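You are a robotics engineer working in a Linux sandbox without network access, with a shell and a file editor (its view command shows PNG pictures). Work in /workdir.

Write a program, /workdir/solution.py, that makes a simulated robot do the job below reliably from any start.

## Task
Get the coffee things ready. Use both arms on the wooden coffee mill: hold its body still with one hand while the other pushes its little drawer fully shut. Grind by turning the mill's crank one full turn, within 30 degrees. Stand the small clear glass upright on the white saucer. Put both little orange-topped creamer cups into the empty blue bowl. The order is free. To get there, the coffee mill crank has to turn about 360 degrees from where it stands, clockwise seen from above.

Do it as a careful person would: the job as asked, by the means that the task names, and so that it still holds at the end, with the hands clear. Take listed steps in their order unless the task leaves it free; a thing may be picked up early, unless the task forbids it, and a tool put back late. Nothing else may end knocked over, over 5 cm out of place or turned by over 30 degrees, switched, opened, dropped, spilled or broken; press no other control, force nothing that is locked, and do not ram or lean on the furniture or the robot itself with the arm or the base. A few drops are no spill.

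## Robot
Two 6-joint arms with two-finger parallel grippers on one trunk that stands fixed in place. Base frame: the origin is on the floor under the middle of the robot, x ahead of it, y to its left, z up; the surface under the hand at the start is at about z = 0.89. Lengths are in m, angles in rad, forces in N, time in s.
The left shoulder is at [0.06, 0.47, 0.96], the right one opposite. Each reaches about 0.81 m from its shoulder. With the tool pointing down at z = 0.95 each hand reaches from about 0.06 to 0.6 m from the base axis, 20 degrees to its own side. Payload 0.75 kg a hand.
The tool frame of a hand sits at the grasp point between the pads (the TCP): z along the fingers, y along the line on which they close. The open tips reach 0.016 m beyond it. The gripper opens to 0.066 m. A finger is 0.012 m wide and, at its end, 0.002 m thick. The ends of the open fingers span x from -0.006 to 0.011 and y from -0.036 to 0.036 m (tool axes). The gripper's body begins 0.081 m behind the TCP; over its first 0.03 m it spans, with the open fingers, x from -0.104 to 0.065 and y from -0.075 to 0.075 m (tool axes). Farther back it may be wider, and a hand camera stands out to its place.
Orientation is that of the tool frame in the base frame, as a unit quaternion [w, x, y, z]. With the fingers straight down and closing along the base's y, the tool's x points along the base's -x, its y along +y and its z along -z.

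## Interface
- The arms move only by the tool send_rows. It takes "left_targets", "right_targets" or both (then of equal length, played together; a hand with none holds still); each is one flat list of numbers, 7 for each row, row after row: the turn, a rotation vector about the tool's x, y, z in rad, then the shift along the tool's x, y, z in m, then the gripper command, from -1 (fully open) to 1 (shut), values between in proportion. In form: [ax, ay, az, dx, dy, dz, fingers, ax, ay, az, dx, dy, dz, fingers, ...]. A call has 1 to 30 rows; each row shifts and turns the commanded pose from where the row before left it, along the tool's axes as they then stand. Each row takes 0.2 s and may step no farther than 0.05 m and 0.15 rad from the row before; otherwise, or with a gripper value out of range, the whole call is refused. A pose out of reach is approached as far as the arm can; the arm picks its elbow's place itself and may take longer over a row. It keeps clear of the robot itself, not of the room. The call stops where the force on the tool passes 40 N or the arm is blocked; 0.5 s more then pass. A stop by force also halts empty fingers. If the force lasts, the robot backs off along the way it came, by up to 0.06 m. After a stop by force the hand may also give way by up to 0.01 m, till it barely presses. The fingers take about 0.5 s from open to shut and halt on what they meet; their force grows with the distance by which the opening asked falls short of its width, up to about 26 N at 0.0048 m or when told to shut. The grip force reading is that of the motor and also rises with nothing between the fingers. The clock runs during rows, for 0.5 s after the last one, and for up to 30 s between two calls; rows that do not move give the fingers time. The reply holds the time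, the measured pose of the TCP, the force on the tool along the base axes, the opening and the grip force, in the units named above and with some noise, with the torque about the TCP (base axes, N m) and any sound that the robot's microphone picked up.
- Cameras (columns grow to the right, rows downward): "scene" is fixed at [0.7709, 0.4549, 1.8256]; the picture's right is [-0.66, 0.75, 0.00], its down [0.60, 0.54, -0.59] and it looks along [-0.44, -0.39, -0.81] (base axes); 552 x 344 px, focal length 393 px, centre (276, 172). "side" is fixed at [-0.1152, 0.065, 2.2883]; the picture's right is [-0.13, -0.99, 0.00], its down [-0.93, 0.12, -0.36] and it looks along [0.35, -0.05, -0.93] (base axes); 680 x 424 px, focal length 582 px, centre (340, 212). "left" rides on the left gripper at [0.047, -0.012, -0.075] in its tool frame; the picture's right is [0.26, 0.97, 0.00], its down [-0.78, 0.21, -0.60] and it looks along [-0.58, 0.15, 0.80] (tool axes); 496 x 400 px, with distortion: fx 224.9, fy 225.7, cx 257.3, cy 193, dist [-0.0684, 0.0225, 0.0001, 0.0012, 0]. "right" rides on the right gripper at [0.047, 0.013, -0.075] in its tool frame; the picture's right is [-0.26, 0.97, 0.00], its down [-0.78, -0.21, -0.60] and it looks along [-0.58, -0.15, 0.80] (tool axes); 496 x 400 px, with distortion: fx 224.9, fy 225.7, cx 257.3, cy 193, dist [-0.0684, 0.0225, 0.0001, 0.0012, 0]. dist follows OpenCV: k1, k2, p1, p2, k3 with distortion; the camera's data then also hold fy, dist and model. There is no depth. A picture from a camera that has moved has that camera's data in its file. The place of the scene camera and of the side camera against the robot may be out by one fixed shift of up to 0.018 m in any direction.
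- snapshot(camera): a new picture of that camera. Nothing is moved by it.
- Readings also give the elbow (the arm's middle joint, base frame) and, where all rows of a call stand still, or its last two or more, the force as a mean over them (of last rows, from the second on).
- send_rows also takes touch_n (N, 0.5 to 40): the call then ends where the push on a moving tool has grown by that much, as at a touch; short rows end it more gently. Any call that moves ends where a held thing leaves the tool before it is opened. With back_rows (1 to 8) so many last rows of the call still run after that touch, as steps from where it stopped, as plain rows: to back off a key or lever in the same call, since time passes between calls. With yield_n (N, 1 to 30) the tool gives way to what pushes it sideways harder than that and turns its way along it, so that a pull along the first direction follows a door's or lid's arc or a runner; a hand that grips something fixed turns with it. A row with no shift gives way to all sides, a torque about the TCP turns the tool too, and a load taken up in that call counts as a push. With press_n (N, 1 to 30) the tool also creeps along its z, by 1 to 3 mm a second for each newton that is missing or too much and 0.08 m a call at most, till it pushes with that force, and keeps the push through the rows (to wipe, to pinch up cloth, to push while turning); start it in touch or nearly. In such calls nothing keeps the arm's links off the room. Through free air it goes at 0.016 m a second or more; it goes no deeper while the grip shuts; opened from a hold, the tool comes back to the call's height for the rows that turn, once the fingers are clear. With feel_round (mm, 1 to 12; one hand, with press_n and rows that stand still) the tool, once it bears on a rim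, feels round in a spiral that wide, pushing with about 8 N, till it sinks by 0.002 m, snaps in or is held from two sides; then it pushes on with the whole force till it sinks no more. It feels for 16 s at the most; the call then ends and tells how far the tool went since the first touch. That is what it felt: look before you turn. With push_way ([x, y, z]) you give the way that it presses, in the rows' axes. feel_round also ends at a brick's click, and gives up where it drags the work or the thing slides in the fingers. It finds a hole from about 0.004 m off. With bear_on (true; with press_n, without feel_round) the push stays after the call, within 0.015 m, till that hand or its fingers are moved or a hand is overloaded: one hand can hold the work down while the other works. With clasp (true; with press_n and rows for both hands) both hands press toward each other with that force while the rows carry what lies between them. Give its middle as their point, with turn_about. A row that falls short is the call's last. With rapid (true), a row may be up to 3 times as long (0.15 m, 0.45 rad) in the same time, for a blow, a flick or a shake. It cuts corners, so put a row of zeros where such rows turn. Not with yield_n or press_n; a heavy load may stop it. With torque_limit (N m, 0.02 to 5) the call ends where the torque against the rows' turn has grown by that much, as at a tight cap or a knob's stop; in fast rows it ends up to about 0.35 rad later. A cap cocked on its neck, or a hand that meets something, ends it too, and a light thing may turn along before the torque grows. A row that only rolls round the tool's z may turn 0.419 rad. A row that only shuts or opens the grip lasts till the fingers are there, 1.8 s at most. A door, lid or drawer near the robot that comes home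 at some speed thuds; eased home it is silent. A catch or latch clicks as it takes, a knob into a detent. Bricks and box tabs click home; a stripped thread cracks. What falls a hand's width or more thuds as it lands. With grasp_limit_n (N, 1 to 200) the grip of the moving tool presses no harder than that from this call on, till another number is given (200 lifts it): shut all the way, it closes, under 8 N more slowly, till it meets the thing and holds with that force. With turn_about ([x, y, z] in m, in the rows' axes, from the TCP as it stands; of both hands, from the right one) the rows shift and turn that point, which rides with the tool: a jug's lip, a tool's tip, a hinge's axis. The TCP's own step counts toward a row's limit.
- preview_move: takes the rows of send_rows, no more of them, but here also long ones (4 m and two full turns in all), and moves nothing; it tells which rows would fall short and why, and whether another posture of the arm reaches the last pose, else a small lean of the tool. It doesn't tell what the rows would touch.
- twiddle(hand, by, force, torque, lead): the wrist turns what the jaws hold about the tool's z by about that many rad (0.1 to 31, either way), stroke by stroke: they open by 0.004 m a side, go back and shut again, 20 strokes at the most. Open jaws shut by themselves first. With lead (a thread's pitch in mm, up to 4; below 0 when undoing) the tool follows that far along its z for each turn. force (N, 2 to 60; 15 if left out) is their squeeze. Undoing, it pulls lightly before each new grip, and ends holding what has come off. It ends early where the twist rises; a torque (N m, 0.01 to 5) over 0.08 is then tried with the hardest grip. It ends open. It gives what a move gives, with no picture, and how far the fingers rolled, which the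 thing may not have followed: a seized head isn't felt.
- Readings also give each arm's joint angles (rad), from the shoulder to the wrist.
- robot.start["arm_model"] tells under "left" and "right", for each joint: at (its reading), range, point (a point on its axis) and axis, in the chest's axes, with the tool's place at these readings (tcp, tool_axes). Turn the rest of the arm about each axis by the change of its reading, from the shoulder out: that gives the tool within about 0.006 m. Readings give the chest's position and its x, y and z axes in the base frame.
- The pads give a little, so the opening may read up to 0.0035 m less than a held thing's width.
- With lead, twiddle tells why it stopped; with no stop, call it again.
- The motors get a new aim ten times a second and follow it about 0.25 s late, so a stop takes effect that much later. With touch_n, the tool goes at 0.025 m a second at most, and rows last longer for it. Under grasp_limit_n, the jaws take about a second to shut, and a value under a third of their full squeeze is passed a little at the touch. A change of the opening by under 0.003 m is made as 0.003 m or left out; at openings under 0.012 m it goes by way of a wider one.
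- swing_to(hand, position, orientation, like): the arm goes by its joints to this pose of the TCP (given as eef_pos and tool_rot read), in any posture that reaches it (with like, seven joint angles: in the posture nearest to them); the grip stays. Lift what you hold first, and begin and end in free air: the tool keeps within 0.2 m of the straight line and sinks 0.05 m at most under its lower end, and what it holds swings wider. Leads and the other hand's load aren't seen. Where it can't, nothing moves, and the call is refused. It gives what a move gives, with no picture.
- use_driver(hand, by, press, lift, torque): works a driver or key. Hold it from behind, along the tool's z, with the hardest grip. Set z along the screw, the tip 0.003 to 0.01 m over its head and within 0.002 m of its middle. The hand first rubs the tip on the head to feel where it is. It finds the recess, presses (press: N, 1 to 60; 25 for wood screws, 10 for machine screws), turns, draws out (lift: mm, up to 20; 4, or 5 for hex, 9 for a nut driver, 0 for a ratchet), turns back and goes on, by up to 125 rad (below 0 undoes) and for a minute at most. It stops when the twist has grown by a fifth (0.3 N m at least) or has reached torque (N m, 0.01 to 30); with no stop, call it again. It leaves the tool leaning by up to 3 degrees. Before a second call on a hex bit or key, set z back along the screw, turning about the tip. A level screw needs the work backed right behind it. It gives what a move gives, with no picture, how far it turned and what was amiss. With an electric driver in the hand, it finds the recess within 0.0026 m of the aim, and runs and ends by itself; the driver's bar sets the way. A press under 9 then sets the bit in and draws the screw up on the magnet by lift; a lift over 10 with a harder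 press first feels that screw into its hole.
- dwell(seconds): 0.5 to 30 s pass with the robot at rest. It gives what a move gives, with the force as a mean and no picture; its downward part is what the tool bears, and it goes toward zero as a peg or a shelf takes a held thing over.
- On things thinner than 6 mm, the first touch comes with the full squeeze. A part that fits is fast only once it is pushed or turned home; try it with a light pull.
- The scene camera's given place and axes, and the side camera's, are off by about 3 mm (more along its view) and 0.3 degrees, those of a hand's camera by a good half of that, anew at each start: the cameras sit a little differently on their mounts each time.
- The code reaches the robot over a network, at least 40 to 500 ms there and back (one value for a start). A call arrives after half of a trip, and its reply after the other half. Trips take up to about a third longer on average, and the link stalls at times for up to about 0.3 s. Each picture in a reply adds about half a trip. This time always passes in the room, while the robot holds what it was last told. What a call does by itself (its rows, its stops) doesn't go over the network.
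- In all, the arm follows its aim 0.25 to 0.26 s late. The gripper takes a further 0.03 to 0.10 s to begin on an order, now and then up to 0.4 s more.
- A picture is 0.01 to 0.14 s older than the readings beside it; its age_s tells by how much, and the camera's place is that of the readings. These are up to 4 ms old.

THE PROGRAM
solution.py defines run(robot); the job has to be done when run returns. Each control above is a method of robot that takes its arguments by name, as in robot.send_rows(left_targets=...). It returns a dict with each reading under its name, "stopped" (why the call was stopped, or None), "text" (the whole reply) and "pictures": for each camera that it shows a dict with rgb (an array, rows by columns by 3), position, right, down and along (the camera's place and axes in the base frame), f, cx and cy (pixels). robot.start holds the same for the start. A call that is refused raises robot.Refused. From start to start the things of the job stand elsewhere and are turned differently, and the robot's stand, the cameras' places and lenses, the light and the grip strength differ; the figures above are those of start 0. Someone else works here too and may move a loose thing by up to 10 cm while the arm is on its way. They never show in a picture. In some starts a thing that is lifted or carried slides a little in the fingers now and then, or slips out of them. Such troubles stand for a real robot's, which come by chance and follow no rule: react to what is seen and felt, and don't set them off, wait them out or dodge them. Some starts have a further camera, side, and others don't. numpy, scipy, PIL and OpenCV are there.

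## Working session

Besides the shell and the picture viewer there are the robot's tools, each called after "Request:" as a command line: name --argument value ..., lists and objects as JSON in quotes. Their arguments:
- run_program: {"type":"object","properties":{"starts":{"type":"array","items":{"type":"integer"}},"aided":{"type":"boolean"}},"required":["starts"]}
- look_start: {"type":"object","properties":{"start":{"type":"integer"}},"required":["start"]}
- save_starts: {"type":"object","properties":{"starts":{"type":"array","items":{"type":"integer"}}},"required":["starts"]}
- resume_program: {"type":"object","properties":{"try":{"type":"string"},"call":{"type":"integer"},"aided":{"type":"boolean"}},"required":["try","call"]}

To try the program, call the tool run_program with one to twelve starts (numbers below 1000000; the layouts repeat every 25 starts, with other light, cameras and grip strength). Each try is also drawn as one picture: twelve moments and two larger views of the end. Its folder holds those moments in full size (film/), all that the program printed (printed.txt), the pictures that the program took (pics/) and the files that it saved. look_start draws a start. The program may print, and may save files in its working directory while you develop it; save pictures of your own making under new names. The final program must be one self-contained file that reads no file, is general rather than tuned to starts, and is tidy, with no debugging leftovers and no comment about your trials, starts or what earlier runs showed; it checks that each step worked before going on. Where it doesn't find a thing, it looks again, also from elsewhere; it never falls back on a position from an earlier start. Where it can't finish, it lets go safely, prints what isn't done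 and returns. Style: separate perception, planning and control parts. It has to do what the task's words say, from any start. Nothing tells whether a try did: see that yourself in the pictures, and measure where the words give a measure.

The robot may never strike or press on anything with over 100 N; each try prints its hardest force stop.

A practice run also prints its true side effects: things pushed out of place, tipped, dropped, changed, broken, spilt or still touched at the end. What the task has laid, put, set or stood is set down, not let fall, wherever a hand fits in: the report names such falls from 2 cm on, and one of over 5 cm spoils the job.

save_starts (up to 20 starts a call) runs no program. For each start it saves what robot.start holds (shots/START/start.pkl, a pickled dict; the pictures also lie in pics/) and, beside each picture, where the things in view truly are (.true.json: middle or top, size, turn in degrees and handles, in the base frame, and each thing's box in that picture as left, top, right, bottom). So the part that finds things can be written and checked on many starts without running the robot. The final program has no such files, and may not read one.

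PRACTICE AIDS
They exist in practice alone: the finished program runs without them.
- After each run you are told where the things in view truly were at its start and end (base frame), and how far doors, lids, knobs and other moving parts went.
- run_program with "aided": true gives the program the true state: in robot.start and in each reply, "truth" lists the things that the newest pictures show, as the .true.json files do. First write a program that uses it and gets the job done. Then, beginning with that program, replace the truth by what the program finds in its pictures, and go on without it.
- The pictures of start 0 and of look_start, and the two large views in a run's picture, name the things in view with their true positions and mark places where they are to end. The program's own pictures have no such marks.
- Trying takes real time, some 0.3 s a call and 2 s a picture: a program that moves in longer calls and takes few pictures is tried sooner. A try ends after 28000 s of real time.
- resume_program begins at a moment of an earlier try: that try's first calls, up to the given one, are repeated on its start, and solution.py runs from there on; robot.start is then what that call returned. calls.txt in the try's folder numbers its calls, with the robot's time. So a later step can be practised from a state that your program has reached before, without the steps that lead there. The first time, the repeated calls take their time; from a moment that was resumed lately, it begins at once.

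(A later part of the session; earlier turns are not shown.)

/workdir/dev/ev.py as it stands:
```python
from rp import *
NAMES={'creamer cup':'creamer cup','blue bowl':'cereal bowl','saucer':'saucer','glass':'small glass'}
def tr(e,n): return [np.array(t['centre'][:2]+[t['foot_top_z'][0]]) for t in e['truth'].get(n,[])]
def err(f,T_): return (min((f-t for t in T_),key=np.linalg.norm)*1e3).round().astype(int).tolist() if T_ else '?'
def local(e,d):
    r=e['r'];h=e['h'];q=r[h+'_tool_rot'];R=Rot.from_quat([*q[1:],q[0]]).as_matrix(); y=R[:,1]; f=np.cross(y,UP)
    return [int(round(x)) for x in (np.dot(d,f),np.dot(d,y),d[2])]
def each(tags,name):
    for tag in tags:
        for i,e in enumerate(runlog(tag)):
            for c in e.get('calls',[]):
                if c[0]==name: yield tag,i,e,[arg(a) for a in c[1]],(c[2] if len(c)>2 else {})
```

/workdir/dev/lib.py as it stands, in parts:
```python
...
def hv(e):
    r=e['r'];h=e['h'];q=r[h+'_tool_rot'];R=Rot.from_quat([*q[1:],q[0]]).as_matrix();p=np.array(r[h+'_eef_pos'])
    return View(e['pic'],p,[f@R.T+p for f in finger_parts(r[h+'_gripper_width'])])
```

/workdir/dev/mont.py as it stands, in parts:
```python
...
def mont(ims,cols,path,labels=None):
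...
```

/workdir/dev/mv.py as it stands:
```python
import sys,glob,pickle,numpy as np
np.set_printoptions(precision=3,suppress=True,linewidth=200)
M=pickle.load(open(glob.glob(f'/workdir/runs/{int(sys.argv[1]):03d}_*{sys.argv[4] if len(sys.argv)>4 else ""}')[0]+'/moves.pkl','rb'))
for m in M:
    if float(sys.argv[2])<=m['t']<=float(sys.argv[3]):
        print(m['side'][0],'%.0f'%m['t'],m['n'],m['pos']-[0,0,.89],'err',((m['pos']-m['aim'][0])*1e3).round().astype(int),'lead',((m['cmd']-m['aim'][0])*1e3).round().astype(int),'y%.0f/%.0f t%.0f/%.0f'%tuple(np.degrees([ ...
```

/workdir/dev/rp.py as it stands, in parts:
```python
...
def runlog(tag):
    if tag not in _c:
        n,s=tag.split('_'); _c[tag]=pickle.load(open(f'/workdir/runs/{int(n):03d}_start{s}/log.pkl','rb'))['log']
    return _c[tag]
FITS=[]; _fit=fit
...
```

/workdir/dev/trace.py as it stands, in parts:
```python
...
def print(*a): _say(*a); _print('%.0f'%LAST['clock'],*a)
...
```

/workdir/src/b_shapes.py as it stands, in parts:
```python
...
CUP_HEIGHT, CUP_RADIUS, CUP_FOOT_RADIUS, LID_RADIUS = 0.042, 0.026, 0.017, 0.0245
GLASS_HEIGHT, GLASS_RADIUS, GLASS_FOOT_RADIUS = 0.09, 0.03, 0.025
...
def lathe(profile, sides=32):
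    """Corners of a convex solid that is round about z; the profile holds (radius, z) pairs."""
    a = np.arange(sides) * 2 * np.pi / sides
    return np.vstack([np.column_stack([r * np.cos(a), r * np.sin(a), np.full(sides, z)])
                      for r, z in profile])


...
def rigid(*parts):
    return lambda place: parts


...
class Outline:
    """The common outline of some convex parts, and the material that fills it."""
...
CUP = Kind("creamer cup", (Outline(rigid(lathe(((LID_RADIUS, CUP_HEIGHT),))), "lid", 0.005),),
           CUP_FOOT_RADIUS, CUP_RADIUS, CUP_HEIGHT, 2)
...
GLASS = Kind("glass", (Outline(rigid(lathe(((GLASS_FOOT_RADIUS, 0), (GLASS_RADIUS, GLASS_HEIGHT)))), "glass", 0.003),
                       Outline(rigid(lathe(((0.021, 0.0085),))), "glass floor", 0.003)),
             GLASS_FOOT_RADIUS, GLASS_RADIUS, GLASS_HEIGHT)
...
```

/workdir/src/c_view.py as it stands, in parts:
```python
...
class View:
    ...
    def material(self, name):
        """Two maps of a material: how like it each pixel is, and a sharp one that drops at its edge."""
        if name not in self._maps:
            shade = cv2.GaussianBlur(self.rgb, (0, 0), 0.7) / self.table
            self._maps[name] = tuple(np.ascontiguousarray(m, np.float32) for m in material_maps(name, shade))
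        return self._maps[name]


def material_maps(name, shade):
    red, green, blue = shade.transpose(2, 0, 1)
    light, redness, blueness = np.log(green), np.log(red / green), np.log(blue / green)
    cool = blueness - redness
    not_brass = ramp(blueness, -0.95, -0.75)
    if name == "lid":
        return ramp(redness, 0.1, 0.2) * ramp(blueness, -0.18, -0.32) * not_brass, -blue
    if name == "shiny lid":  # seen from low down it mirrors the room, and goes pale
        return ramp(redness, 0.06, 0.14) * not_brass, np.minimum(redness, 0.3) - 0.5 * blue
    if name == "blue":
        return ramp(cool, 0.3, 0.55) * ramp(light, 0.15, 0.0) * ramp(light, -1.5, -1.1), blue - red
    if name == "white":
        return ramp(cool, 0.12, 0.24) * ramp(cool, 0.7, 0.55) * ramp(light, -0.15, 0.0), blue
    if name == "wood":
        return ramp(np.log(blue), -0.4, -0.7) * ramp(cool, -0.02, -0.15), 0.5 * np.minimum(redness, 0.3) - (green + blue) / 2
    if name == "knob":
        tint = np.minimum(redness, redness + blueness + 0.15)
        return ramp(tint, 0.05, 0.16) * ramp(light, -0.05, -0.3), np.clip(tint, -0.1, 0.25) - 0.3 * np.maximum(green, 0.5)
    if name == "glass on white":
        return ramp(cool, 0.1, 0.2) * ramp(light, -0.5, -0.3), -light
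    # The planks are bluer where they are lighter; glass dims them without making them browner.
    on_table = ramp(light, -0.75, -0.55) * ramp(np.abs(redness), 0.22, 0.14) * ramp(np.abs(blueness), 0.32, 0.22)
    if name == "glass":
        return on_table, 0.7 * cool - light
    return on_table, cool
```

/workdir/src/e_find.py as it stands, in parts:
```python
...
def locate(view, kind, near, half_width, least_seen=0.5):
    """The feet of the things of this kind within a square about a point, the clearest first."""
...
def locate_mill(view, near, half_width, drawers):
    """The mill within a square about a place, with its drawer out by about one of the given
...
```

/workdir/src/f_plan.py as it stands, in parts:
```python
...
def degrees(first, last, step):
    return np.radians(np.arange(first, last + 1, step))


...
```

```bash
cd /workdir && ls runs/015_start0 runs/015_start3; cat runs/015_start0/printed.txt; echo; cat runs/015_start3/printed.txt
```

```text
runs/015_start0:
calls.txt
film
film.png
log.pkl
moves.pkl
pics
printed.txt
solution.py

runs/015_start3:
calls.txt
film
film.png
log.pkl
moves.pkl
pics
printed.txt
solution.py
   8 #2 blue bowl [[0, 1, -2]]
   8 #2 inbowl 0
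  12 #3 creamer cup [[-2, -3, 0]]
  15 #4 creamer cup [[-2, -1, 1]]
  17 #5 creamer cup [[-1, 0, 1]]
  27 #5 shut left 0.0462 tilt 22 z 35
  34 #6 blue bowl [[1, 2, -2]]
  48 #7 blue bowl [[0, 0, -2]]
  48 #7 inbowl 1
  51 #8 creamer cup [[-1, -1, 1]]
  56 #9 creamer cup [[-1, 1, 0]]
  58 #10 creamer cup [[-1, 2, 1]]
  70 #10 shut left 0.0465 tilt 22 z 34
  76 #11 blue bowl [[1, 2, -2]]
  88 #12 blue bowl [[0, 0, -2]]
  88 #12 inbowl 2
  96 #13 mill ([-6, 8, 4], 'yaw 121 dr 59.7/60.0')
 100 #14 mill ([-1, 3, 7], 'yaw 120 dr 59.7/60.0')
 103 #15 crank 360/-0
 108 #16 mill None
Setback: the coffee mill is no longer in front of the hand
 117 #17 mill ([-6, 9, 5], 'yaw 121 dr 59.2/60.0')
 121 #18 mill ([-1, 2, 7], 'yaw 120 dr 59.2/60.0')
 124 #19 crank 0/-0
 129 #20 mill None
Setback: the coffee mill is no longer in front of the hand
 136 #21 mill ([-6, 8, 5], 'yaw 121 dr 58.9/60.0')
 140 #22 mill ([-2, 2, 7], 'yaw 121 dr 58.9/60.0')
 143 #23 crank 0/-0
 148 #24 mill None
Setback: the coffee mill is no longer in front of the hand
Not done: the mill's drawer is not shut
 153 #25 mill ([-1, 2, 8], 'yaw 120 dr 58.9/60.0')
 156 #26 crank 0/-0
 161 #27 knob ([3, -2, -3], 'cr 358/-0')
 170 #27 shut right 0.0253 tilt 44 z 235
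 183 #28 knob ([8, 6, -5], 'cr 64/61')
 192 #28 shut right 0.0242 tilt 59 z 234
 211 #29 mill ([0, -3, 2], 'yaw 120 dr 58.9/60.0')
 217 #30 knob ([3, 6, -8], 'cr 118/120')
 228 #30 shut left 0.0228 tilt 50 z 222
 241 #31 knob ([4, 7, -11], 'cr 173/177')
 252 #31 shut left 0.023 tilt 65 z 223
 273 #32 mill ([-1, 1, 6], 'yaw 120 dr 58.9/60.0')
 278 #33 knob ([-1, -6, 2], 'cr 237/235')
 290 #33 shut right 0.0253 tilt 50 z 243
 304 #34 knob ([9, -1, 1], 'cr 296/298')
 313 #34 shut right 0.0253 tilt 39 z 236
 326 #35 mill ([-1, 3, 9], 'yaw 120 dr 58.9/60.0')
 329 #36 crank None
 332 #37 crank 341/345
 338 #38 knob False
Setback: the crank's knob is not in front of the hand
 342 #39 mill ([0, 2, 8], 'yaw 120 dr 58.9/60.0')
 345 #40 crank None
 348 #41 crank 342/345
 354 #42 knob ([-3, 6, -4], 'cr 347/345')
 358 #43 mill ([-1, 2, 8], 'yaw 120 dr 58.9/60.0')
 361 #44 crank None
 364 #45 crank 342/345
 369 #46 knob ([-3, 6, -4], 'cr 347/345')
 373 #47 mill ([0, 3, 8], 'yaw 120 dr 58.9/60.0')
 376 #48 crank None
 379 #49 crank 341/345
 385 #50 knob ([-4, 6, -4], 'cr 347/345')
Setback: the crank doesn't come round
 389 #51 mill ([0, 2, 9], 'yaw 120 dr 58.9/60.0')
 392 #52 crank None
 394 #53 crank 341/345
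 400 #54 knob ([-4, 6, -4], 'cr 347/345')
 404 #55 mill ([0, 2, 8], 'yaw 120 dr 58.9/60.0')
 407 #56 crank None
 410 #57 crank 341/345
 415 #58 knob ([22, -20, -20], 'cr 320/345')
 428 #58 shut right 0.0 tilt 29 z 217
Setback: the fingers missed the crank's knob
Not done: the crank has not gone round
 436 #59 saucer [[-3, 0, 3]]
 436 #59 glass []
 439 #60 glass [[-4, 0, 7]]
 442 #61 glass [[-6, 1, 8]]
 445 #62 glass [[11, 4, 5]]
 454 #62 shut right 0.0506 tilt 37 z 65
 459 #63 saucer [[-5, -1, 4]]
 470 #63 press True 13 lag 3
 477 #64 saucer [[-3, -1, 3]]
 477 #64 glass []
Setback: the glass doesn't stand on the saucer
 485 #67 saucer [[-4, 0, 3]]
 485 #67 glass []
 493 #68 glass []
 500 #71 glass []
 506 #72 glass []
 511 #73 glass []
 528 #76 glass []
Setback: the glass is not to be seen
 553 #81 saucer [[-3, 0, 3]]
 553 #81 glass [[-3, 0, 12]]

   8 #2 blue bowl [[-3, -5, 4]]
   8 #2 inbowl 0
  10 #3 creamer cup [[-3, -6, 3], [-1, -9, 2]]
  15 #4 creamer cup [[-10, -12, -1]]
  17 #5 creamer cup []
Setback: the creamer cup is no longer in front of the hand
  27 #8 blue bowl [[-3, -5, 3]]
  27 #8 inbowl 0
  29 #9 creamer cup [[-5, -3, 4], [-2, -5, 3]]
  33 #10 creamer cup [[-2, 6, 1]]
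  35 #11 creamer cup []
Setback: the creamer cup is no longer in front of the hand
  46 #14 blue bowl [[-3, -5, 3]]
  46 #14 inbowl 0
  48 #15 creamer cup [[-3, -7, 2], [0, -10, 2]]
  53 #16 creamer cup [[-10, -13, -1]]
  54 #17 creamer cup []
Setback: the creamer cup is no longer in front of the hand
Not done: the creamer cups are not in the bowl
  65 #20 mill ([1, 7, 4], 'yaw 119 dr 59.6/60.0')
  68 #21 mill ([2, 5, 1], 'yaw 118 dr 59.6/60.0')
  70 #22 crank 1/-0
  74 #23 mill ([-6, 11, -8], 'yaw 120 dr 59.6/60.0')
  85 #23 press True 7 lag 4
  88 #23 shut right 0.0087 tilt 70 z 103
  92 #24 mill ([-3, -1, 3], 'yaw 119 dr 59.6/60.0')
 106 #24 press True 8 lag 6
 119 #25 mill ([3, 7, 5], 'yaw 119 dr -0.5/0.0')
 128 #26 mill ([-5, -9, 4], 'yaw 118 dr -0.5/0.0')
 131 #27 crank 356/0
 134 #28 knob ([-2, 3, 1], 'cr 359/0')
 143 #28 shut left 0.0241 tilt 55 z 239
 156 #29 knob ([-5, -8, -2], 'cr 56/58')
 164 #29 shut left 0.0235 tilt 50 z 234
 176 #30 knob ([-3, -1, -6], 'cr 111/112')
 185 #30 shut left 0.0227 tilt 65 z 228
 196 #31 knob ([-1, -2, -4], 'cr 167/170')
 206 #31 shut left 0.0249 tilt 70 z 231
 217 #32 knob ([4, 5, -3], 'cr 205/222')
 227 #32 shut left 0.0238 tilt 80 z 233
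 241 #33 mill ([4, 4, 1], 'yaw 118 dr -0.5/0.0')
 245 #34 knob ([-16, -8, -3], 'cr 244/244')
 254 #34 shut right 0.0227 tilt 80 z 229
 267 #35 knob ([5, 2, -5], 'cr 305/304')
 275 #35 shut right 0.0227 tilt 60 z 230
 290 #36 mill ([-6, -10, 4], 'yaw 118 dr -0.5/0.0')
 292 #37 crank 329/337
 295 #38 knob ([0, 8, 2], 'cr 333/337')
 304 #38 shut left 0.0224 tilt 60 z 240
 313 #39 mill ([-5, -10, 4], 'yaw 117 dr -0.5/0.0')
 315 #40 crank 352/356
 322 #41 saucer [[0, 1, -4]]
 322 #41 glass []
 325 #42 glass [[2, 3, -1]]
 327 #43 glass [[-3, 6, 2]]
 329 #44 glass []
Setback: the glass is no longer in front of the hand
 339 #47 saucer [[0, 1, -5]]
 339 #47 glass []
 341 #48 glass [[2, 2, -1]]
 344 #49 glass [[-2, 6, 2]]
 346 #50 glass [[10, 22, -4]]
 353 #50 shut right 0.047 tilt 37 z 57
Setback: the fingers missed the glass
 364 #53 saucer [[0, 1, -5]]
 364 #53 glass []
 366 #54 glass [[2, 2, -1]]
 369 #55 glass [[-3, 5, 2]]
 371 #56 glass [[10, 21, -5]]
 378 #56 shut right 0.047 tilt 37 z 57
Setback: the fingers missed the glass
Not done: the glass is not on the saucer
```

```bash
cd /workdir/dev && python rp.py 3 1 15_3:4,5,43,44,50 15_0:62,64,81,5
```

```text
15_3 4 [('locate', True)] [('1.00 1.00', [-0.3, 0.8, 0.2], [5.0, -1.0, -4.0])]
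15_3 5 [('locate', False)] []
15_3 43 [('locate', True)] [('0.96 0.91', [-1.1, 2.9, 0.0], [-9.0, -6.0, 3.0])]
15_3 44 [('locate', True)] [('0.70 0.83', [3.7, -0.2, -0.0], [9.0, 12.0, -8.0])]
15_3 50 [('locate', True)] [('0.71 0.83', [3.5, -0.1, 0.0], [8.0, 11.0, -7.0])]
15_0 62 [('locate', True)] [('0.64 1.00', [1.1, -4.1, -0.1], [11.0, 3.0, -3.0])]
15_0 64 [('locate', True), ('locate', True)] [('1.00 0.98', [-1.0, 2.2, 0.1], [-10.0, -4.0, 3.0]), ('0.56 0.92', [-1.9, 7.4, 0.8], [-11.0, -3.0, -3.0])]
15_0 81 [('locate', True), ('locate', False)] [('1.00 0.96', [-1.0, 2.3, -0.1], [-8.0, -4.0, 3.0]), ('0.53 0.91', [-1.5, 7.1, 0.2], [-11.0, -3.0, -3.0])]
15_0 5 [('locate', True)] [('1.00 1.00', [1.7, 0.3, 0.3], [1.0, -1.0, 0.0])]
```

View /workdir/dev/m.png

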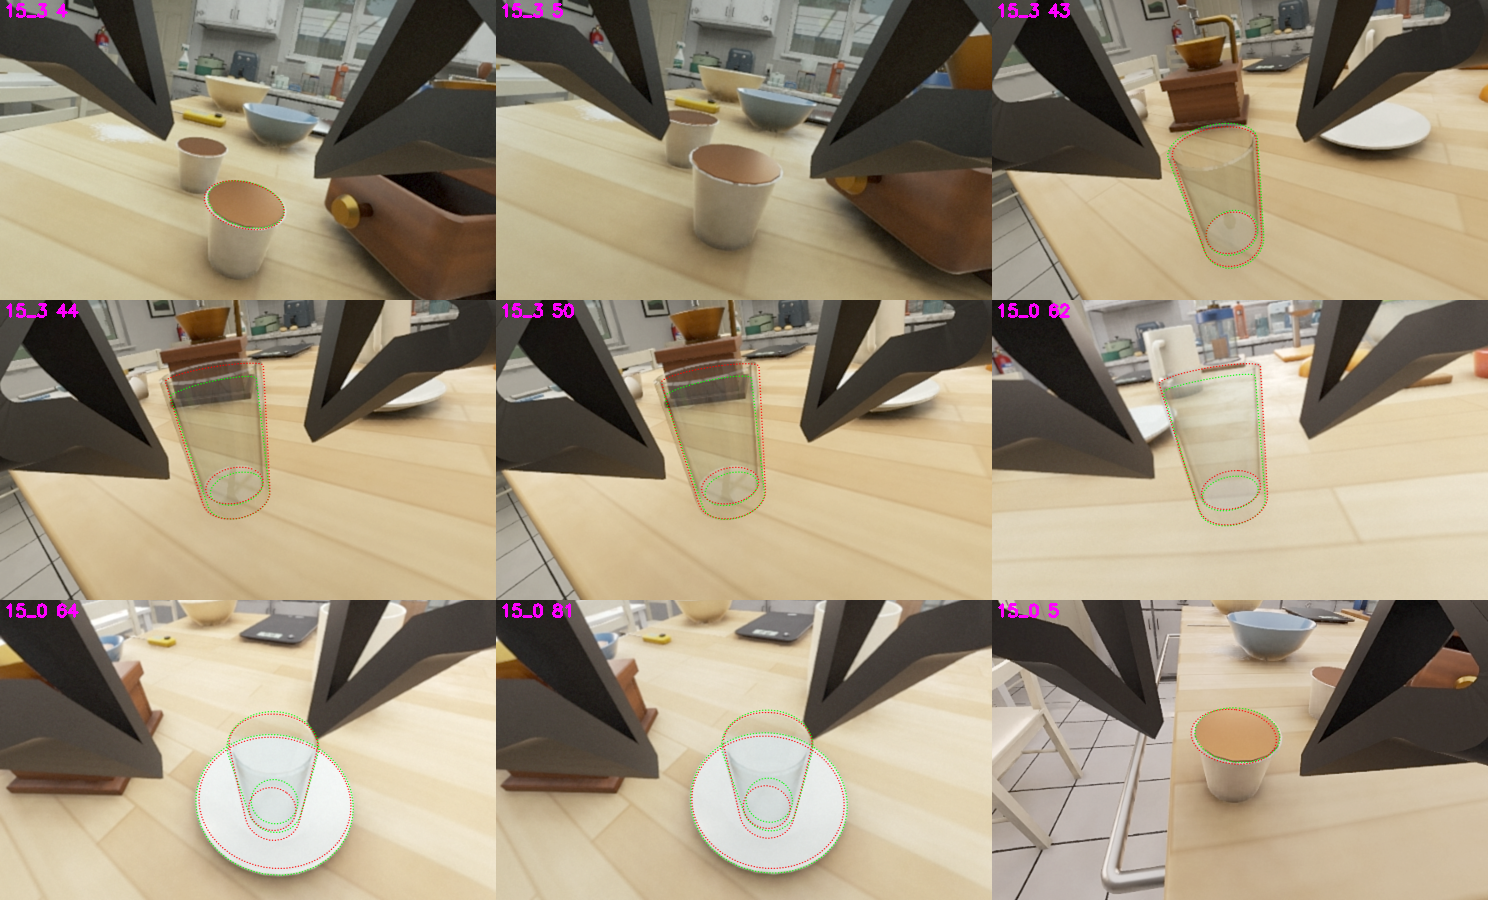

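```bash
cd /workdir/dev && cat > t20.py <<'E'
from ev import *
import matplotlib
E
python -c "import matplotlib" 2>&1 | tail -1
cat > t20.py <<'E'
from ev import *
ims=[]
for tag,i,box in (('15_3',44,(200,110,350,300)),('15_0',62,(200,110,350,300)),('15_3',43,(200,110,350,300)),('15_0',64,(150,110,300,300))):
    e=runlog(tag)[i]; v=hv(e)
    m=v.material('glass' if i!=64 else 'glass on white')[1]
    m=m[::-1,::-1]; rgb=(v.rgb-4)[::-1,::-1]
    x0,y0,x1,y1=(150,50,300,240) if i in(44,62) else (150,100,300,290) if i==43 else (200,90,350,280)
    c=m[y0:y1,x0:x1]; med=np.median(c)
    g=np.clip((c-med)*500+128,0,255).astype(np.uint8)
    im=np.vstack([rgb[y0:y1,x0:x1].astype(np.uint8),np.dstack([g]*3)])
    ims.append(cv2.resize(im,None,fx=2.5,fy=2.5,interpolation=cv2.INTER_CUBIC))
mont(ims,4,'/workdir/dev/m.png',['']*4)
E
python t20.py
```

```text
ModuleNotFoundError: No module named 'matplotlib'
```

View /workdir/dev/m.png

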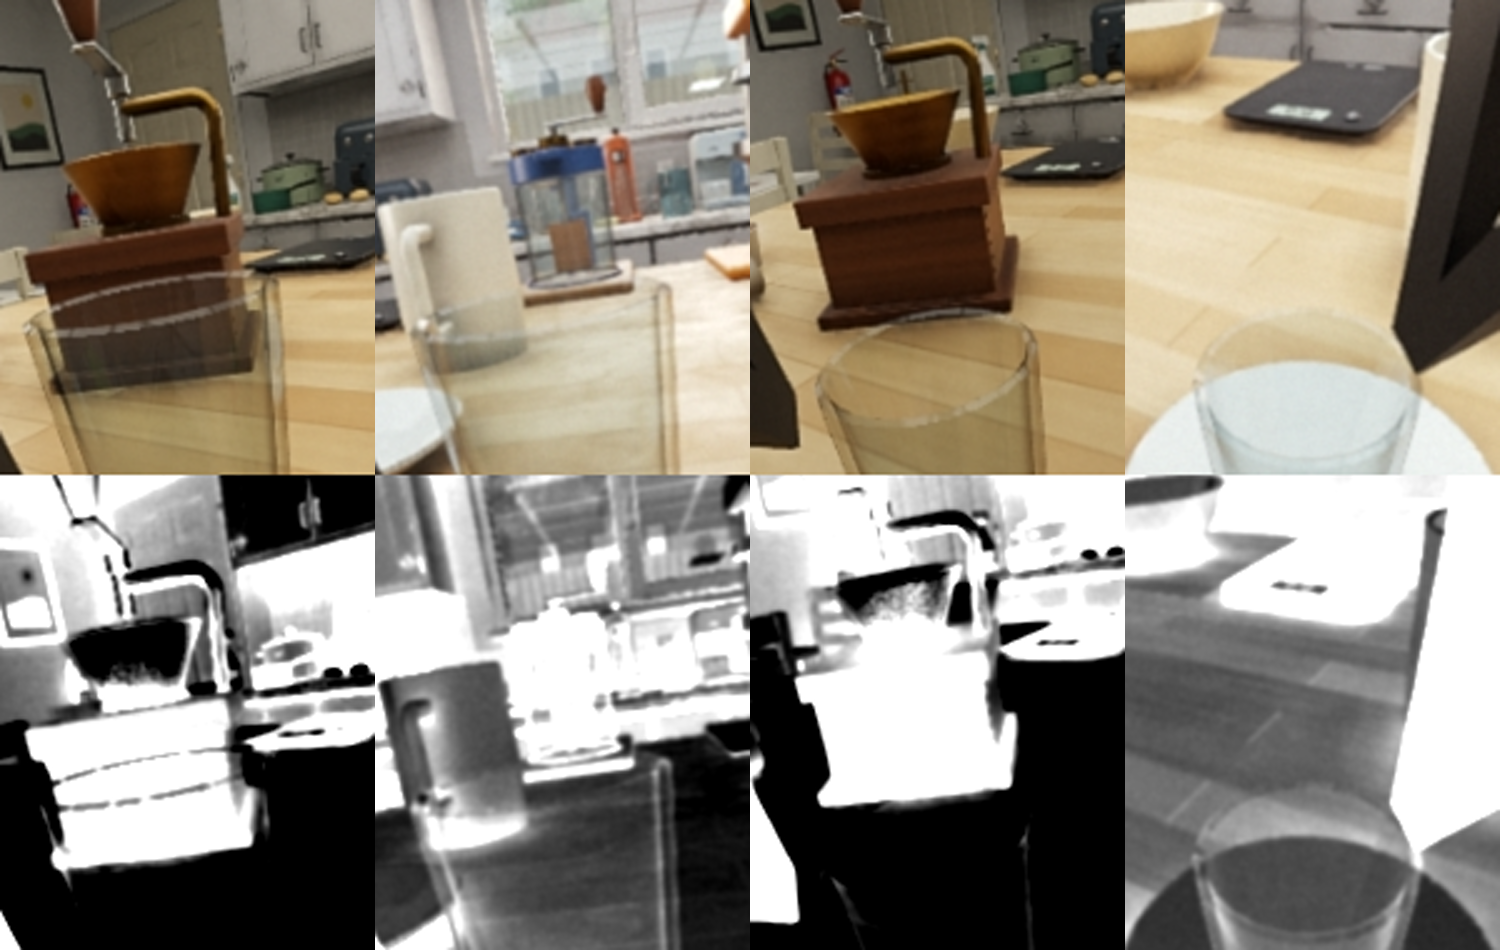

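```bash
cd /workdir/dev && cat > t21.py <<'E'
from ev import *
tags=sys.argv[1:]
def O(prof,mat,m=.003): return Outline(rigid(lathe(prof)),mat,m)
outer=((GLASS_FOOT_RADIUS,0),(GLASS_RADIUS,GLASS_HEIGHT))
alts={'creamer cup':[CUP,replace(CUP,model=(O(((LID_RADIUS,CUP_HEIGHT),),'shiny lid',.005),))],
 'glass':[GLASS]+[replace(GLASS,model=GLASS.model+(O(((a,.0085),(b,.09)),'glass'),)) for a,b in ((.0225,.0272),(.0215,.0265))],
 'on':[GLASS,replace(GLASS,model=(O(outer,'glass on white'),)),replace(GLASS,model=(O(outer,'glass on white'),O(outer,'glass')))]}
for tag,i,e,a,k in each(tags,'locate'):
    if a[0].name not in alts: continue
    name=a[0].name
    if name=='glass' and len(e['calls'])>1: name='on'
    v=hv(e); out=[]
    for kind in alts[name]:
        FITS.clear(); r=lib.locate(v,kind,*a[1:],**k)
        Tt=tr(e,NAMES[kind.name])
        out.append(str([local(e,np.array(err(f,Tt))) for f in r[:1]])+str(['%.2f/%.2f'%(f.support,f.seen) for m,f,p in FITS[:2]]))
    print(tag,i,name[:5],a[2],' | '.join(out).replace("'",""))
E
python t21.py 13_0 14_0 15_0 15_3 2>&1 | tail -60
```

```text
13_0 3 cream 0.13 [[-2, -4, 0]][1.00/1.00] | [[-1, -3, 0]][1.00/1.00, 0.81/1.00]
13_0 4 cream 0.025 [[-1, -2, 0]][1.00/1.00] | [[-1, -2, 0]][1.00/1.00]
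13_0 5 cream 0.025 [[-1, 0, 1]][1.00/1.00] | [[-1, 0, 1]][1.00/1.00]
13_0 8 cream 0.13 [[0, -1, 0]][0.98/0.92] | [[0, -1, 0]][0.98/0.92, 0.45/1.00]
13_0 9 cream 0.025 [[-1, 0, 1]][1.00/1.00] | [[-1, 1, 0]][1.00/1.00]
13_0 10 cream 0.025 [[-1, 0, 1]][1.00/1.00] | [[-1, 0, 1]][1.00/1.00]
13_0 15 cream 0.13 [[1, -1, 0]][1.00/1.00] | [[1, 0, -1]][1.00/1.00, 0.97/1.00]
13_0 16 cream 0.025 [[0, 1, 0]][0.97/1.00] | [[0, 1, 0]][0.97/1.00]
13_0 17 cream 0.025 [[-1, 2, 1]][0.84/1.00] | [[-1, 2, 0]][0.96/1.00]
13_0 37 on 0.025 [][] | [][] | [][]
13_0 38 glass 0.13 [[-4, 3, 7]][0.95/0.99, 0.35/0.62] | [[-3, 2, 7]][0.88/1.00] | [[-4, 3, 7]][0.89/0.99]
13_0 39 glass 0.025 [[-3, 8, 8]][0.71/0.98] | [[-6, 7, 5]][0.86/0.96] | [[-7, 8, 5]][0.84/0.97]
13_0 40 glass 0.025 [[0, 7, 2]][0.75/0.95] | [[-5, 6, 5]][0.91/0.95] | [[-6, 6, 5]][0.89/0.94]
13_0 42 on 0.025 [][] | [][] | [][]
13_0 45 glass 0.13 [[-3, 4, 6]][0.86/0.97, 0.27/0.95] | [[-3, 4, 6]][0.83/0.98, 0.28/0.96] | [[-5, 4, 7]][0.82/0.98, 0.27/0.97]
13_0 46 glass 0.025 [[3, 4, 8]][0.69/0.87] | [[-2, 3, 8]][0.88/0.91] | [[-3, 4, 7]][0.88/0.92]
13_0 47 glass 0.025 [[-2, 3, 7]][0.79/0.91] | [[-2, 2, 8]][0.86/0.91] | [[-3, 3, 8]][0.85/0.92]
14_0 3 cream 0.13 [[0, -4, 0]][1.00/1.00, 1.00/1.00] | [[0, -4, 0]][1.00/1.00, 1.00/1.00]
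14_0 4 cream 0.025 [][] | [][]
14_0 6 cream 0.13 [][1.00/0.49, 0.46/0.67] | [[183, 102, 1]][1.00/0.50, 0.71/0.63]
14_0 7 cream 0.025 [][] | [][0.23/1.00]
15_0 3 cream 0.12 [[0, -4, 0]][1.00/1.00] | [[1, -4, 0]][1.00/1.00, 1.00/1.00]
15_0 4 cream 0.025 [[-1, -3, 0]][1.00/1.00] | [[-1, -3, 0]][1.00/1.00]
15_0 5 cream 0.025 [[-1, 0, 1]][1.00/1.00] | [[-1, 0, 0]][1.00/1.00]
15_0 8 cream 0.12 [[0, -1, 1]][1.00/1.00] | [[2, -1, 1]][1.00/1.00, 0.63/0.49]
15_0 9 cream 0.025 [[-1, 0, 0]][1.00/1.00] | [[-1, -1, 0]][1.00/1.00]
15_0 10 cream 0.025 [[-2, 1, 1]][1.00/1.00] | [[-1, 0, 1]][1.00/1.00]
15_0 59 on 0.025 [][] | [][] | [][]
15_0 60 glass 0.12 [[-3, 2, 7]][0.89/1.00, 0.35/0.89] | [[-2, 2, 7]][0.85/1.00] | [[-3, 2, 8]][0.83/1.00]
15_0 61 glass 0.025 [[-6, 3, 8]][0.98/0.99] | [[-3, 2, 9]][0.91/0.99] | [[-6, 3, 8]][0.91/0.99]
15_0 62 glass 0.025 [[11, 1, 5]][0.64/1.00] | [[-4, 2, 7]][0.86/1.00] | [[-5, 2, 7]][0.89/0.99]
15_0 64 on 0.025 [[-5, 6, 2]][0.56/0.92] | [[-6, 4, 29]][0.89/0.52] | [[2, 3, -1]][0.80/0.76]
15_0 67 on 0.025 [][0.53/0.91] | [[-6, 4, 29]][0.88/0.52] | [[-5, 5, 2]][0.78/0.74]
15_0 68 glass 0.12 [][0.37/0.86, 0.33/0.81] | [][0.28/0.87, 0.33/0.76] | [][0.30/0.78, 0.32/0.87]
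15_0 71 glass 0.12 [][0.42/0.82, 0.32/0.98] | [][0.24/0.99, 0.31/0.72] | [][0.37/0.74, 0.22/0.99]
15_0 72 glass 0.12 [][0.52/0.85, 0.30/0.67] | [][0.50/0.83, 0.28/0.68] | [][0.46/0.83, 0.24/0.66]
15_0 73 glass 0.12 [][] | [][] | [][]
15_0 76 glass 0.12 [][0.48/0.97, 0.49/1.00] | [][0.39/0.97, 0.35/1.00] | [][0.38/0.96, 0.44/1.00]
15_0 81 on 0.025 [][0.53/0.91] | [[-6, 4, 29]][0.89/0.53] | [[-5, 6, 2]][0.82/0.75]
15_3 3 cream 0.12 [[4, -7, 3]][1.00/1.00, 1.00/1.00] | [[8, -5, 2]][1.00/1.00, 1.00/1.00]
15_3 4 cream 0.025 [[-11, -12, -1]][1.00/1.00] | [[-10, -12, -1]][1.00/1.00]
15_3 5 cream 0.025 [][] | [[-10, -11, -1]][0.94/1.00]
15_3 9 cream 0.12 [[-1, -5, 4]][1.00/1.00, 1.00/1.00] | [[3, -5, 3]][1.00/1.00, 1.00/1.00]
15_3 10 cream 0.025 [[-6, 1, 1]][1.00/1.00] | [[-5, 0, 1]][1.00/1.00]
15_3 11 cream 0.025 [][] | [[-5, 0, 1]][1.00/1.00]
15_3 15 cream 0.12 [[3, -7, 2]][1.00/1.00, 1.00/1.00] | [[3, -7, 2]][1.00/1.00, 1.00/1.00]
15_3 16 cream 0.025 [[-10, -12, -1]][1.00/1.00] | [[-10, -12, -1]][1.00/1.00]
15_3 17 cream 0.025 [][] | [[-10, -12, -1]][0.96/1.00]
15_3 41 on 0.025 [][] | [][] | [][]
15_3 42 glass 0.12 [[4, -1, -1]][0.95/1.00, 0.34/0.70] | [[4, -2, -1]][0.87/1.00] | [[2, 0, -1]][0.87/1.00]
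15_3 43 glass 0.025 [[3, 5, 2]][0.96/0.91] | [[5, 5, 2]][0.89/0.91] | [[2, 6, 2]][0.91/0.90]
15_3 44 glass 0.025 [[25, 6, -6]][0.70/0.83] | [[6, 8, 2]][0.96/0.85] | [[4, 8, 2]][0.97/0.84]
15_3 47 on 0.025 [][] | [][] | [][]
15_3 48 glass 0.12 [[3, -1, -1]][0.98/1.00, 0.30/0.70] | [[4, -2, -1]][0.85/1.00] | [[3, -1, -1]][0.86/1.00]
15_3 49 glass 0.025 [[3, 5, 2]][0.95/0.90] | [[5, 5, 2]][0.91/0.89] | [[3, 5, 2]][0.90/0.89]
15_3 50 glass 0.025 [[24, 7, -6]][0.71/0.83] | [[6, 8, 2]][0.96/0.84] | [[4, 8, 2]][0.97/0.84]
15_3 53 on 0.025 [][] | [][] | [][]
15_3 54 glass 0.12 [[3, -1, -1]][0.95/1.00, 0.32/0.70] | [[4, -1, -1]][0.89/1.00] | [[1, 0, -1]][0.86/1.00]
15_3 55 glass 0.025 [[2, 6, 2]][0.96/0.90] | [[3, 6, 2]][0.90/0.90] | [[2, 6, 2]][0.90/0.90]
15_3 56 glass 0.025 [[13, 5, -5]][0.75/0.82] | [[5, 8, 2]][0.97/0.83] | [[3, 8, 2]][0.96/0.81]
```

```bash
cd /workdir/dev && python mv.py 15 266 306 start3; echo; python mv.py 15 205 228 start3; echo; python mv.py 15 303 326 start0
```

```text
r 267 14 [ 0.525 -0.065  0.261] err [-1  0  1] lead [0 0 4] y65/65 t60/60 s0.549 F25 w0.052 
r 268 2 [ 0.529 -0.062  0.255] err [-2  1  1] lead [0 0 4] y66/65 t59/60 s0.551 F23 w0.052 
r 270 3 [ 0.539 -0.051  0.246] err [ 0 -1  1] lead [0 0 5] y66/65 t59/60 s0.559 F24 w0.052 
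r 271 3 [ 0.544 -0.034  0.236] err [ 0 -1  1] lead [0 0 5] y66/65 t59/60 s0.566 F24 w0.052 
r 272 3 [ 0.552 -0.02   0.229] err [ 2 -2  3] lead [0 0 5] y65/65 t60/60 s0.575 F30 w0.052 
r 275 1 [ 0.551 -0.018  0.23 ] err [1 0 3] lead [0 0 5] y65/65 t60/60 s0.575 F3 w0.023 
r 279 16 [0.503 0.003 0.238] err [ 2 -3 14] lead [0 0 5] y25/24 t61/60 s0.557 F24 w0.022 
r 280 1 [0.503 0.005 0.226] err [ 2 -1  2] lead [0 0 5] y24/24 t60/60 s0.557 F27 w0.052 
r 282 6 [ 0.457 -0.014  0.258] err [ 1  2 -3] lead [-4 -6 16] y24/24 t60/60 s0.537 F23 w0.052 
r 285 14 [ 0.3   -0.468  0.271] err [0 2 2] lead [1 0 3] y0/0 t6/6 s0.457 F13 w0.052 
l 288 11 [0.463 0.131 0.241] err [2 1 0] lead [ 1 -1  3] y-59/-60 t29/30 s0.555 F22 w0.052 
l 290 1 [0.463 0.13  0.241] err [2 1 0] lead [ 1 -1  3] y-59/-60 t29/30 s0.556 F25 w0.066 
l 292 4 [0.45  0.108 0.327] err [ 2 -1 -7] lead [-6  5 11] y-51/-51 t49/50 s0.546 F26 w0.066 
l 294 1 [0.451 0.109 0.326] err [ 2 -1 -7] lead [-6  5 11] y-51/-51 t49/50 s0.546 F9 w0.052 
l 295 4 [0.481 0.018 0.264] err [1 2 1] lead [0 0 0] y-52/-53 t60/60 s0.536 F5 w0.052 
l 297 1 [0.48  0.02  0.257] err [ 1 -2 -8] lead [-5  5 16] y-52/-53 t59/60 s0.532 F26 w0.052 
l 298 2 [0.48  0.023 0.267] err [ 1 -3 -6] lead [-4  4 24] y-53/-53 t59/60 s0.535 F9 w0.052 
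l 299 3 [0.489 0.015 0.261] err [ 0  0 -2] lead [0 0 4] y-53/-53 t59/60 s0.541 F24 w0.052 
l 300 3 [0.501 0.    0.246] err [ 1  2 -3] lead [0 0 5] y-53/-53 t59/60 s0.550 F24 w0.052 
l 302 3 [ 0.51  -0.014  0.239] err [ 2  1 -1] lead [0 0 5] y-53/-53 t60/60 s0.559 F28 w0.052 
l 304 1 [ 0.51  -0.015  0.24 ] err [2 0 0] lead [0 0 5] y-52/-53 t60/60 s0.561 F4 w0.022 

l 206 1 [0.605 0.089 0.231] err [1 0 2] lead [0 0 5] y2/2 t70/70 s0.576 F22 w0.025 
l 211 24 [0.624 0.038 0.238] err [3 4 9] lead [0 0 6] y-43/-44 t71/70 s0.573 F16 w0.025 
l 212 1 [0.623 0.035 0.23 ] err [2 0 1] lead [0 0 6] y-44/-44 t70/70 s0.573 F27 w0.051 
l 214 7 [0.582 0.07  0.248] err [ 0 -4 -8] lead [-6  4 19] y-44/-44 t69/70 s0.534 F27 w0.051 
l 217 2 [0.586 0.076 0.237] err [ 0 -4 -8] lead [-6  4 19] y-46/-45 t79/80 s0.508 F20 w0.051 
l 219 2 [0.59  0.087 0.243] err [ 1 -2 -6] lead [-6  3 20] y-45/-45 t79/80 s0.507 F13 w0.051 
l 220 1 [0.59  0.087 0.243] err [ 2  0 -5] lead [-3  2  7] y-45/-45 t80/80 s0.506 F12 w0.051 
l 221 1 [0.589 0.086 0.242] err [ 2  1 -4] lead [-1  0 -4] y-45/-45 t79/80 s0.506 F2 w0.051 
l 222 3 [0.6   0.072 0.242] err [0 1 0] lead [0 0 5] y-45/-45 t80/80 s0.521 F18 w0.051 
l 224 3 [0.615 0.059 0.235] err [ 1  1 -1] lead [0 0 5] y-45/-45 t80/80 s0.536 F19 w0.051 
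l 225 3 [0.628 0.048 0.233] err [2 2 0] lead [0 0 6] y-45/-45 t80/80 s0.551 F20 w0.051 
l 227 1 [0.627 0.046 0.233] err [1 0 0] lead [0 0 6] y-45/-45 t80/80 s0.551 F12 w0.024 

r 304 12 [ 0.435 -0.114  0.281] err [0 1 0] lead [1 0 3] y74/74 t40/40 s0.550 F24 w0.052 
r 306 2 [ 0.445 -0.115  0.282] err [0 1 1] lead [1 0 3] y74/74 t40/40 s0.556 F25 w0.052 
r 307 3 [ 0.448 -0.108  0.266] err [ 1 -2 -1] lead [ 0  0 -4] y74/74 t39/40 s0.552 F9 w0.052 
r 309 3 [ 0.45  -0.093  0.254] err [ 0 -2 -1] lead [1 0 2] y74/74 t39/40 s0.553 F24 w0.052 
r 310 3 [ 0.455 -0.082  0.24 ] err [ 1 -2 -1] lead [-1  0 -4] y74/74 t40/40 s0.552 F8 w0.052 
r 313 1 [ 0.455 -0.081  0.236] err [ 1 -1 -5] lead [-1  0 -4] y74/74 t39/40 s0.552 F4 w0.025 
r 319 24 [ 0.39  -0.054  0.235] err [-1  2 -9] lead [1 1 3] y23/23 t39/40 s0.532 F27 w0.025 
r 320 1 [ 0.391 -0.054  0.239] err [ 0  2 -5] lead [1 1 3] y23/23 t40/40 s0.533 F8 w0.052 
r 323 7 [ 0.356 -0.068  0.287] err [ 0  2 -3] lead [-3 -5 18] y23/23 t40/40 s0.541 F10 w0.052 
r 325 6 [ 0.323 -0.085  0.22 ] err [-2  0 -3] lead [-3 -4  8] y63/63 t39/40 s0.458 F17 w0.052 
```

```bash
cd /workdir/dev && cat > t22.py <<'E'
from ev import *
for tag,i,e,a,k in each(sys.argv[1:],'locate_mill'):
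    v=hv(e); FITS.clear(); r=lib.locate_mill(v,*a,**k); f=FITS[-1][1]
    print(tag,i,e['h'][0],a[1],r is not None,'%.2f/%.2f'%(f.support,f.seen),err(f.place.foot,tr(e,'hand coffee mill')),'yaw %.1f dr %.1f'%(np.degrees(f.place.yaw),f.place.drawer*1e3),np.degrees(f.skew).round(1))
E
python t22.py 15_0 15_3; python rp.py 3 1 15_0:16,36,38 15_3:23,24,32
```

```text
15_0 13 r 0.12 True 0.90/0.72 [-6, 8, 4] yaw 121.2 dr 59.6 [-0.9  0.3 -0.2]
15_0 14 r 0.12 True 0.93/0.70 [-1, 3, 7] yaw 120.4 dr 59.7 [-1.1  0.8  0.2]
15_0 16 r 0.015 True 0.61/0.45 [9, 0, 9] yaw 117.2 dr 59.7 [ 1.4  0.8 -0.8]
15_0 17 r 0.12 True 0.89/0.78 [-6, 9, 5] yaw 121.3 dr 59.1 [-0.9  0.1 -0.1]
15_0 18 r 0.12 True 0.93/0.67 [-1, 3, 7] yaw 120.5 dr 59.2 [-1.1  0.8  0.1]
15_0 20 r 0.015 True 0.65/0.45 [8, 2, 9] yaw 117.5 dr 59.2 [ 1.6  1.2 -0.8]
15_0 21 r 0.12 True 0.92/0.77 [-6, 9, 5] yaw 121.3 dr 59.0 [-0.8  0.1 -0.1]
15_0 22 r 0.12 True 0.94/0.68 [-1, 3, 7] yaw 120.6 dr 58.9 [-1.1  0.8  0.1]
15_0 24 r 0.015 True 0.62/0.44 [6, -1, 2] yaw 118.7 dr 58.9 [-0.8  0.9  0.3]
15_0 25 r 0.12 True 0.91/0.68 [0, 2, 8] yaw 120.5 dr 58.9 [-1.   0.6  0. ]
15_0 29 l 0.12 True 0.87/0.84 [0, -2, 2] yaw 119.6 dr 58.9 [ 1.3 -1.3  0.1]
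15_0 32 r 0.12 True 0.93/0.76 [-1, 1, 6] yaw 120.2 dr 58.9 [-1.4  1.3 -0.1]
15_0 35 r 0.12 True 0.92/0.72 [-1, 3, 8] yaw 120.3 dr 58.9 [-0.9  0.7  0. ]
15_0 39 r 0.12 True 0.90/0.71 [0, 3, 8] yaw 120.4 dr 58.9 [-1.   0.6  0. ]
15_0 43 r 0.12 True 0.91/0.71 [0, 2, 8] yaw 120.4 dr 58.9 [-1.   0.7  0. ]
15_0 47 r 0.12 True 0.91/0.70 [0, 3, 8] yaw 120.4 dr 58.9 [-0.9  0.6  0. ]
15_0 51 r 0.12 True 0.92/0.69 [0, 2, 8] yaw 120.4 dr 58.9 [-0.9  0.6 -0. ]
15_0 55 r 0.12 True 0.92/0.69 [0, 2, 8] yaw 120.4 dr 58.9 [-1.   0.6 -0. ]
15_3 20 r 0.12 True 0.82/0.81 [1, 8, 4] yaw 118.9 dr 59.3 [-1.3  2.   0.2]
15_3 21 r 0.12 True 0.95/0.68 [3, 5, 1] yaw 118.0 dr 59.6 [-0.2  1.7  0.1]
15_3 23 r 0.015 True 0.76/0.34 [-6, 12, -8] yaw 120.1 dr 59.6 [1.1 0.7 0.9]
15_3 24 l 0.015 True 0.71/0.59 [-3, -1, 2] yaw 118.6 dr 59.6 [-0.3  4.3 -0.3]
15_3 25 r 0.12 True 0.86/0.82 [2, 7, 4] yaw 118.7 dr -0.7 [-1.2  1.8 -0.1]
15_3 26 l 0.12 True 0.95/1.00 [-5, -9, 4] yaw 117.9 dr -0.5 [1.1 2.8 0.2]
15_3 33 r 0.12 True 0.93/0.86 [5, 4, 1] yaw 118.0 dr -0.5 [ 0.   1.6 -0.1]
15_3 36 l 0.12 True 0.95/1.00 [-6, -10, 4] yaw 117.6 dr -0.5 [1.2 2.8 0.1]
15_3 39 l 0.12 True 0.94/0.94 [-5, -10, 4] yaw 117.5 dr -0.5 [1.2 2.6 0.1]
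15_0 16 [('locate_mill', True)] [('0.61 0.45', [1.4, 0.8, -0.8], [-0.0, -3.0, 1.0])]
15_0 36 [('locate_crank', True)] [('0.68 0.85', [0.0, 0.0, 0.0], [-1.0, -2.0, 4.0])]
15_0 38 [('locate_knob', True)] [('0.70 1.00', [0.0, 0.0, 0.0], [1.0, -1.0, -1.0])]
15_3 23 [('locate_mill', True)] [('0.76 0.34', [1.1, 0.7, 0.9], [-0.0, -11.0, -9.0])]
15_3 24 [('locate_mill', True)] [('0.71 0.59', [-0.3, 4.3, -0.3], [17.0, -13.0, 1.0])]
15_3 32 [('locate_knob', True)] [('0.89 1.00', [0.0, 0.0, 0.0], [-6.0, 5.0, -3.0])]
```

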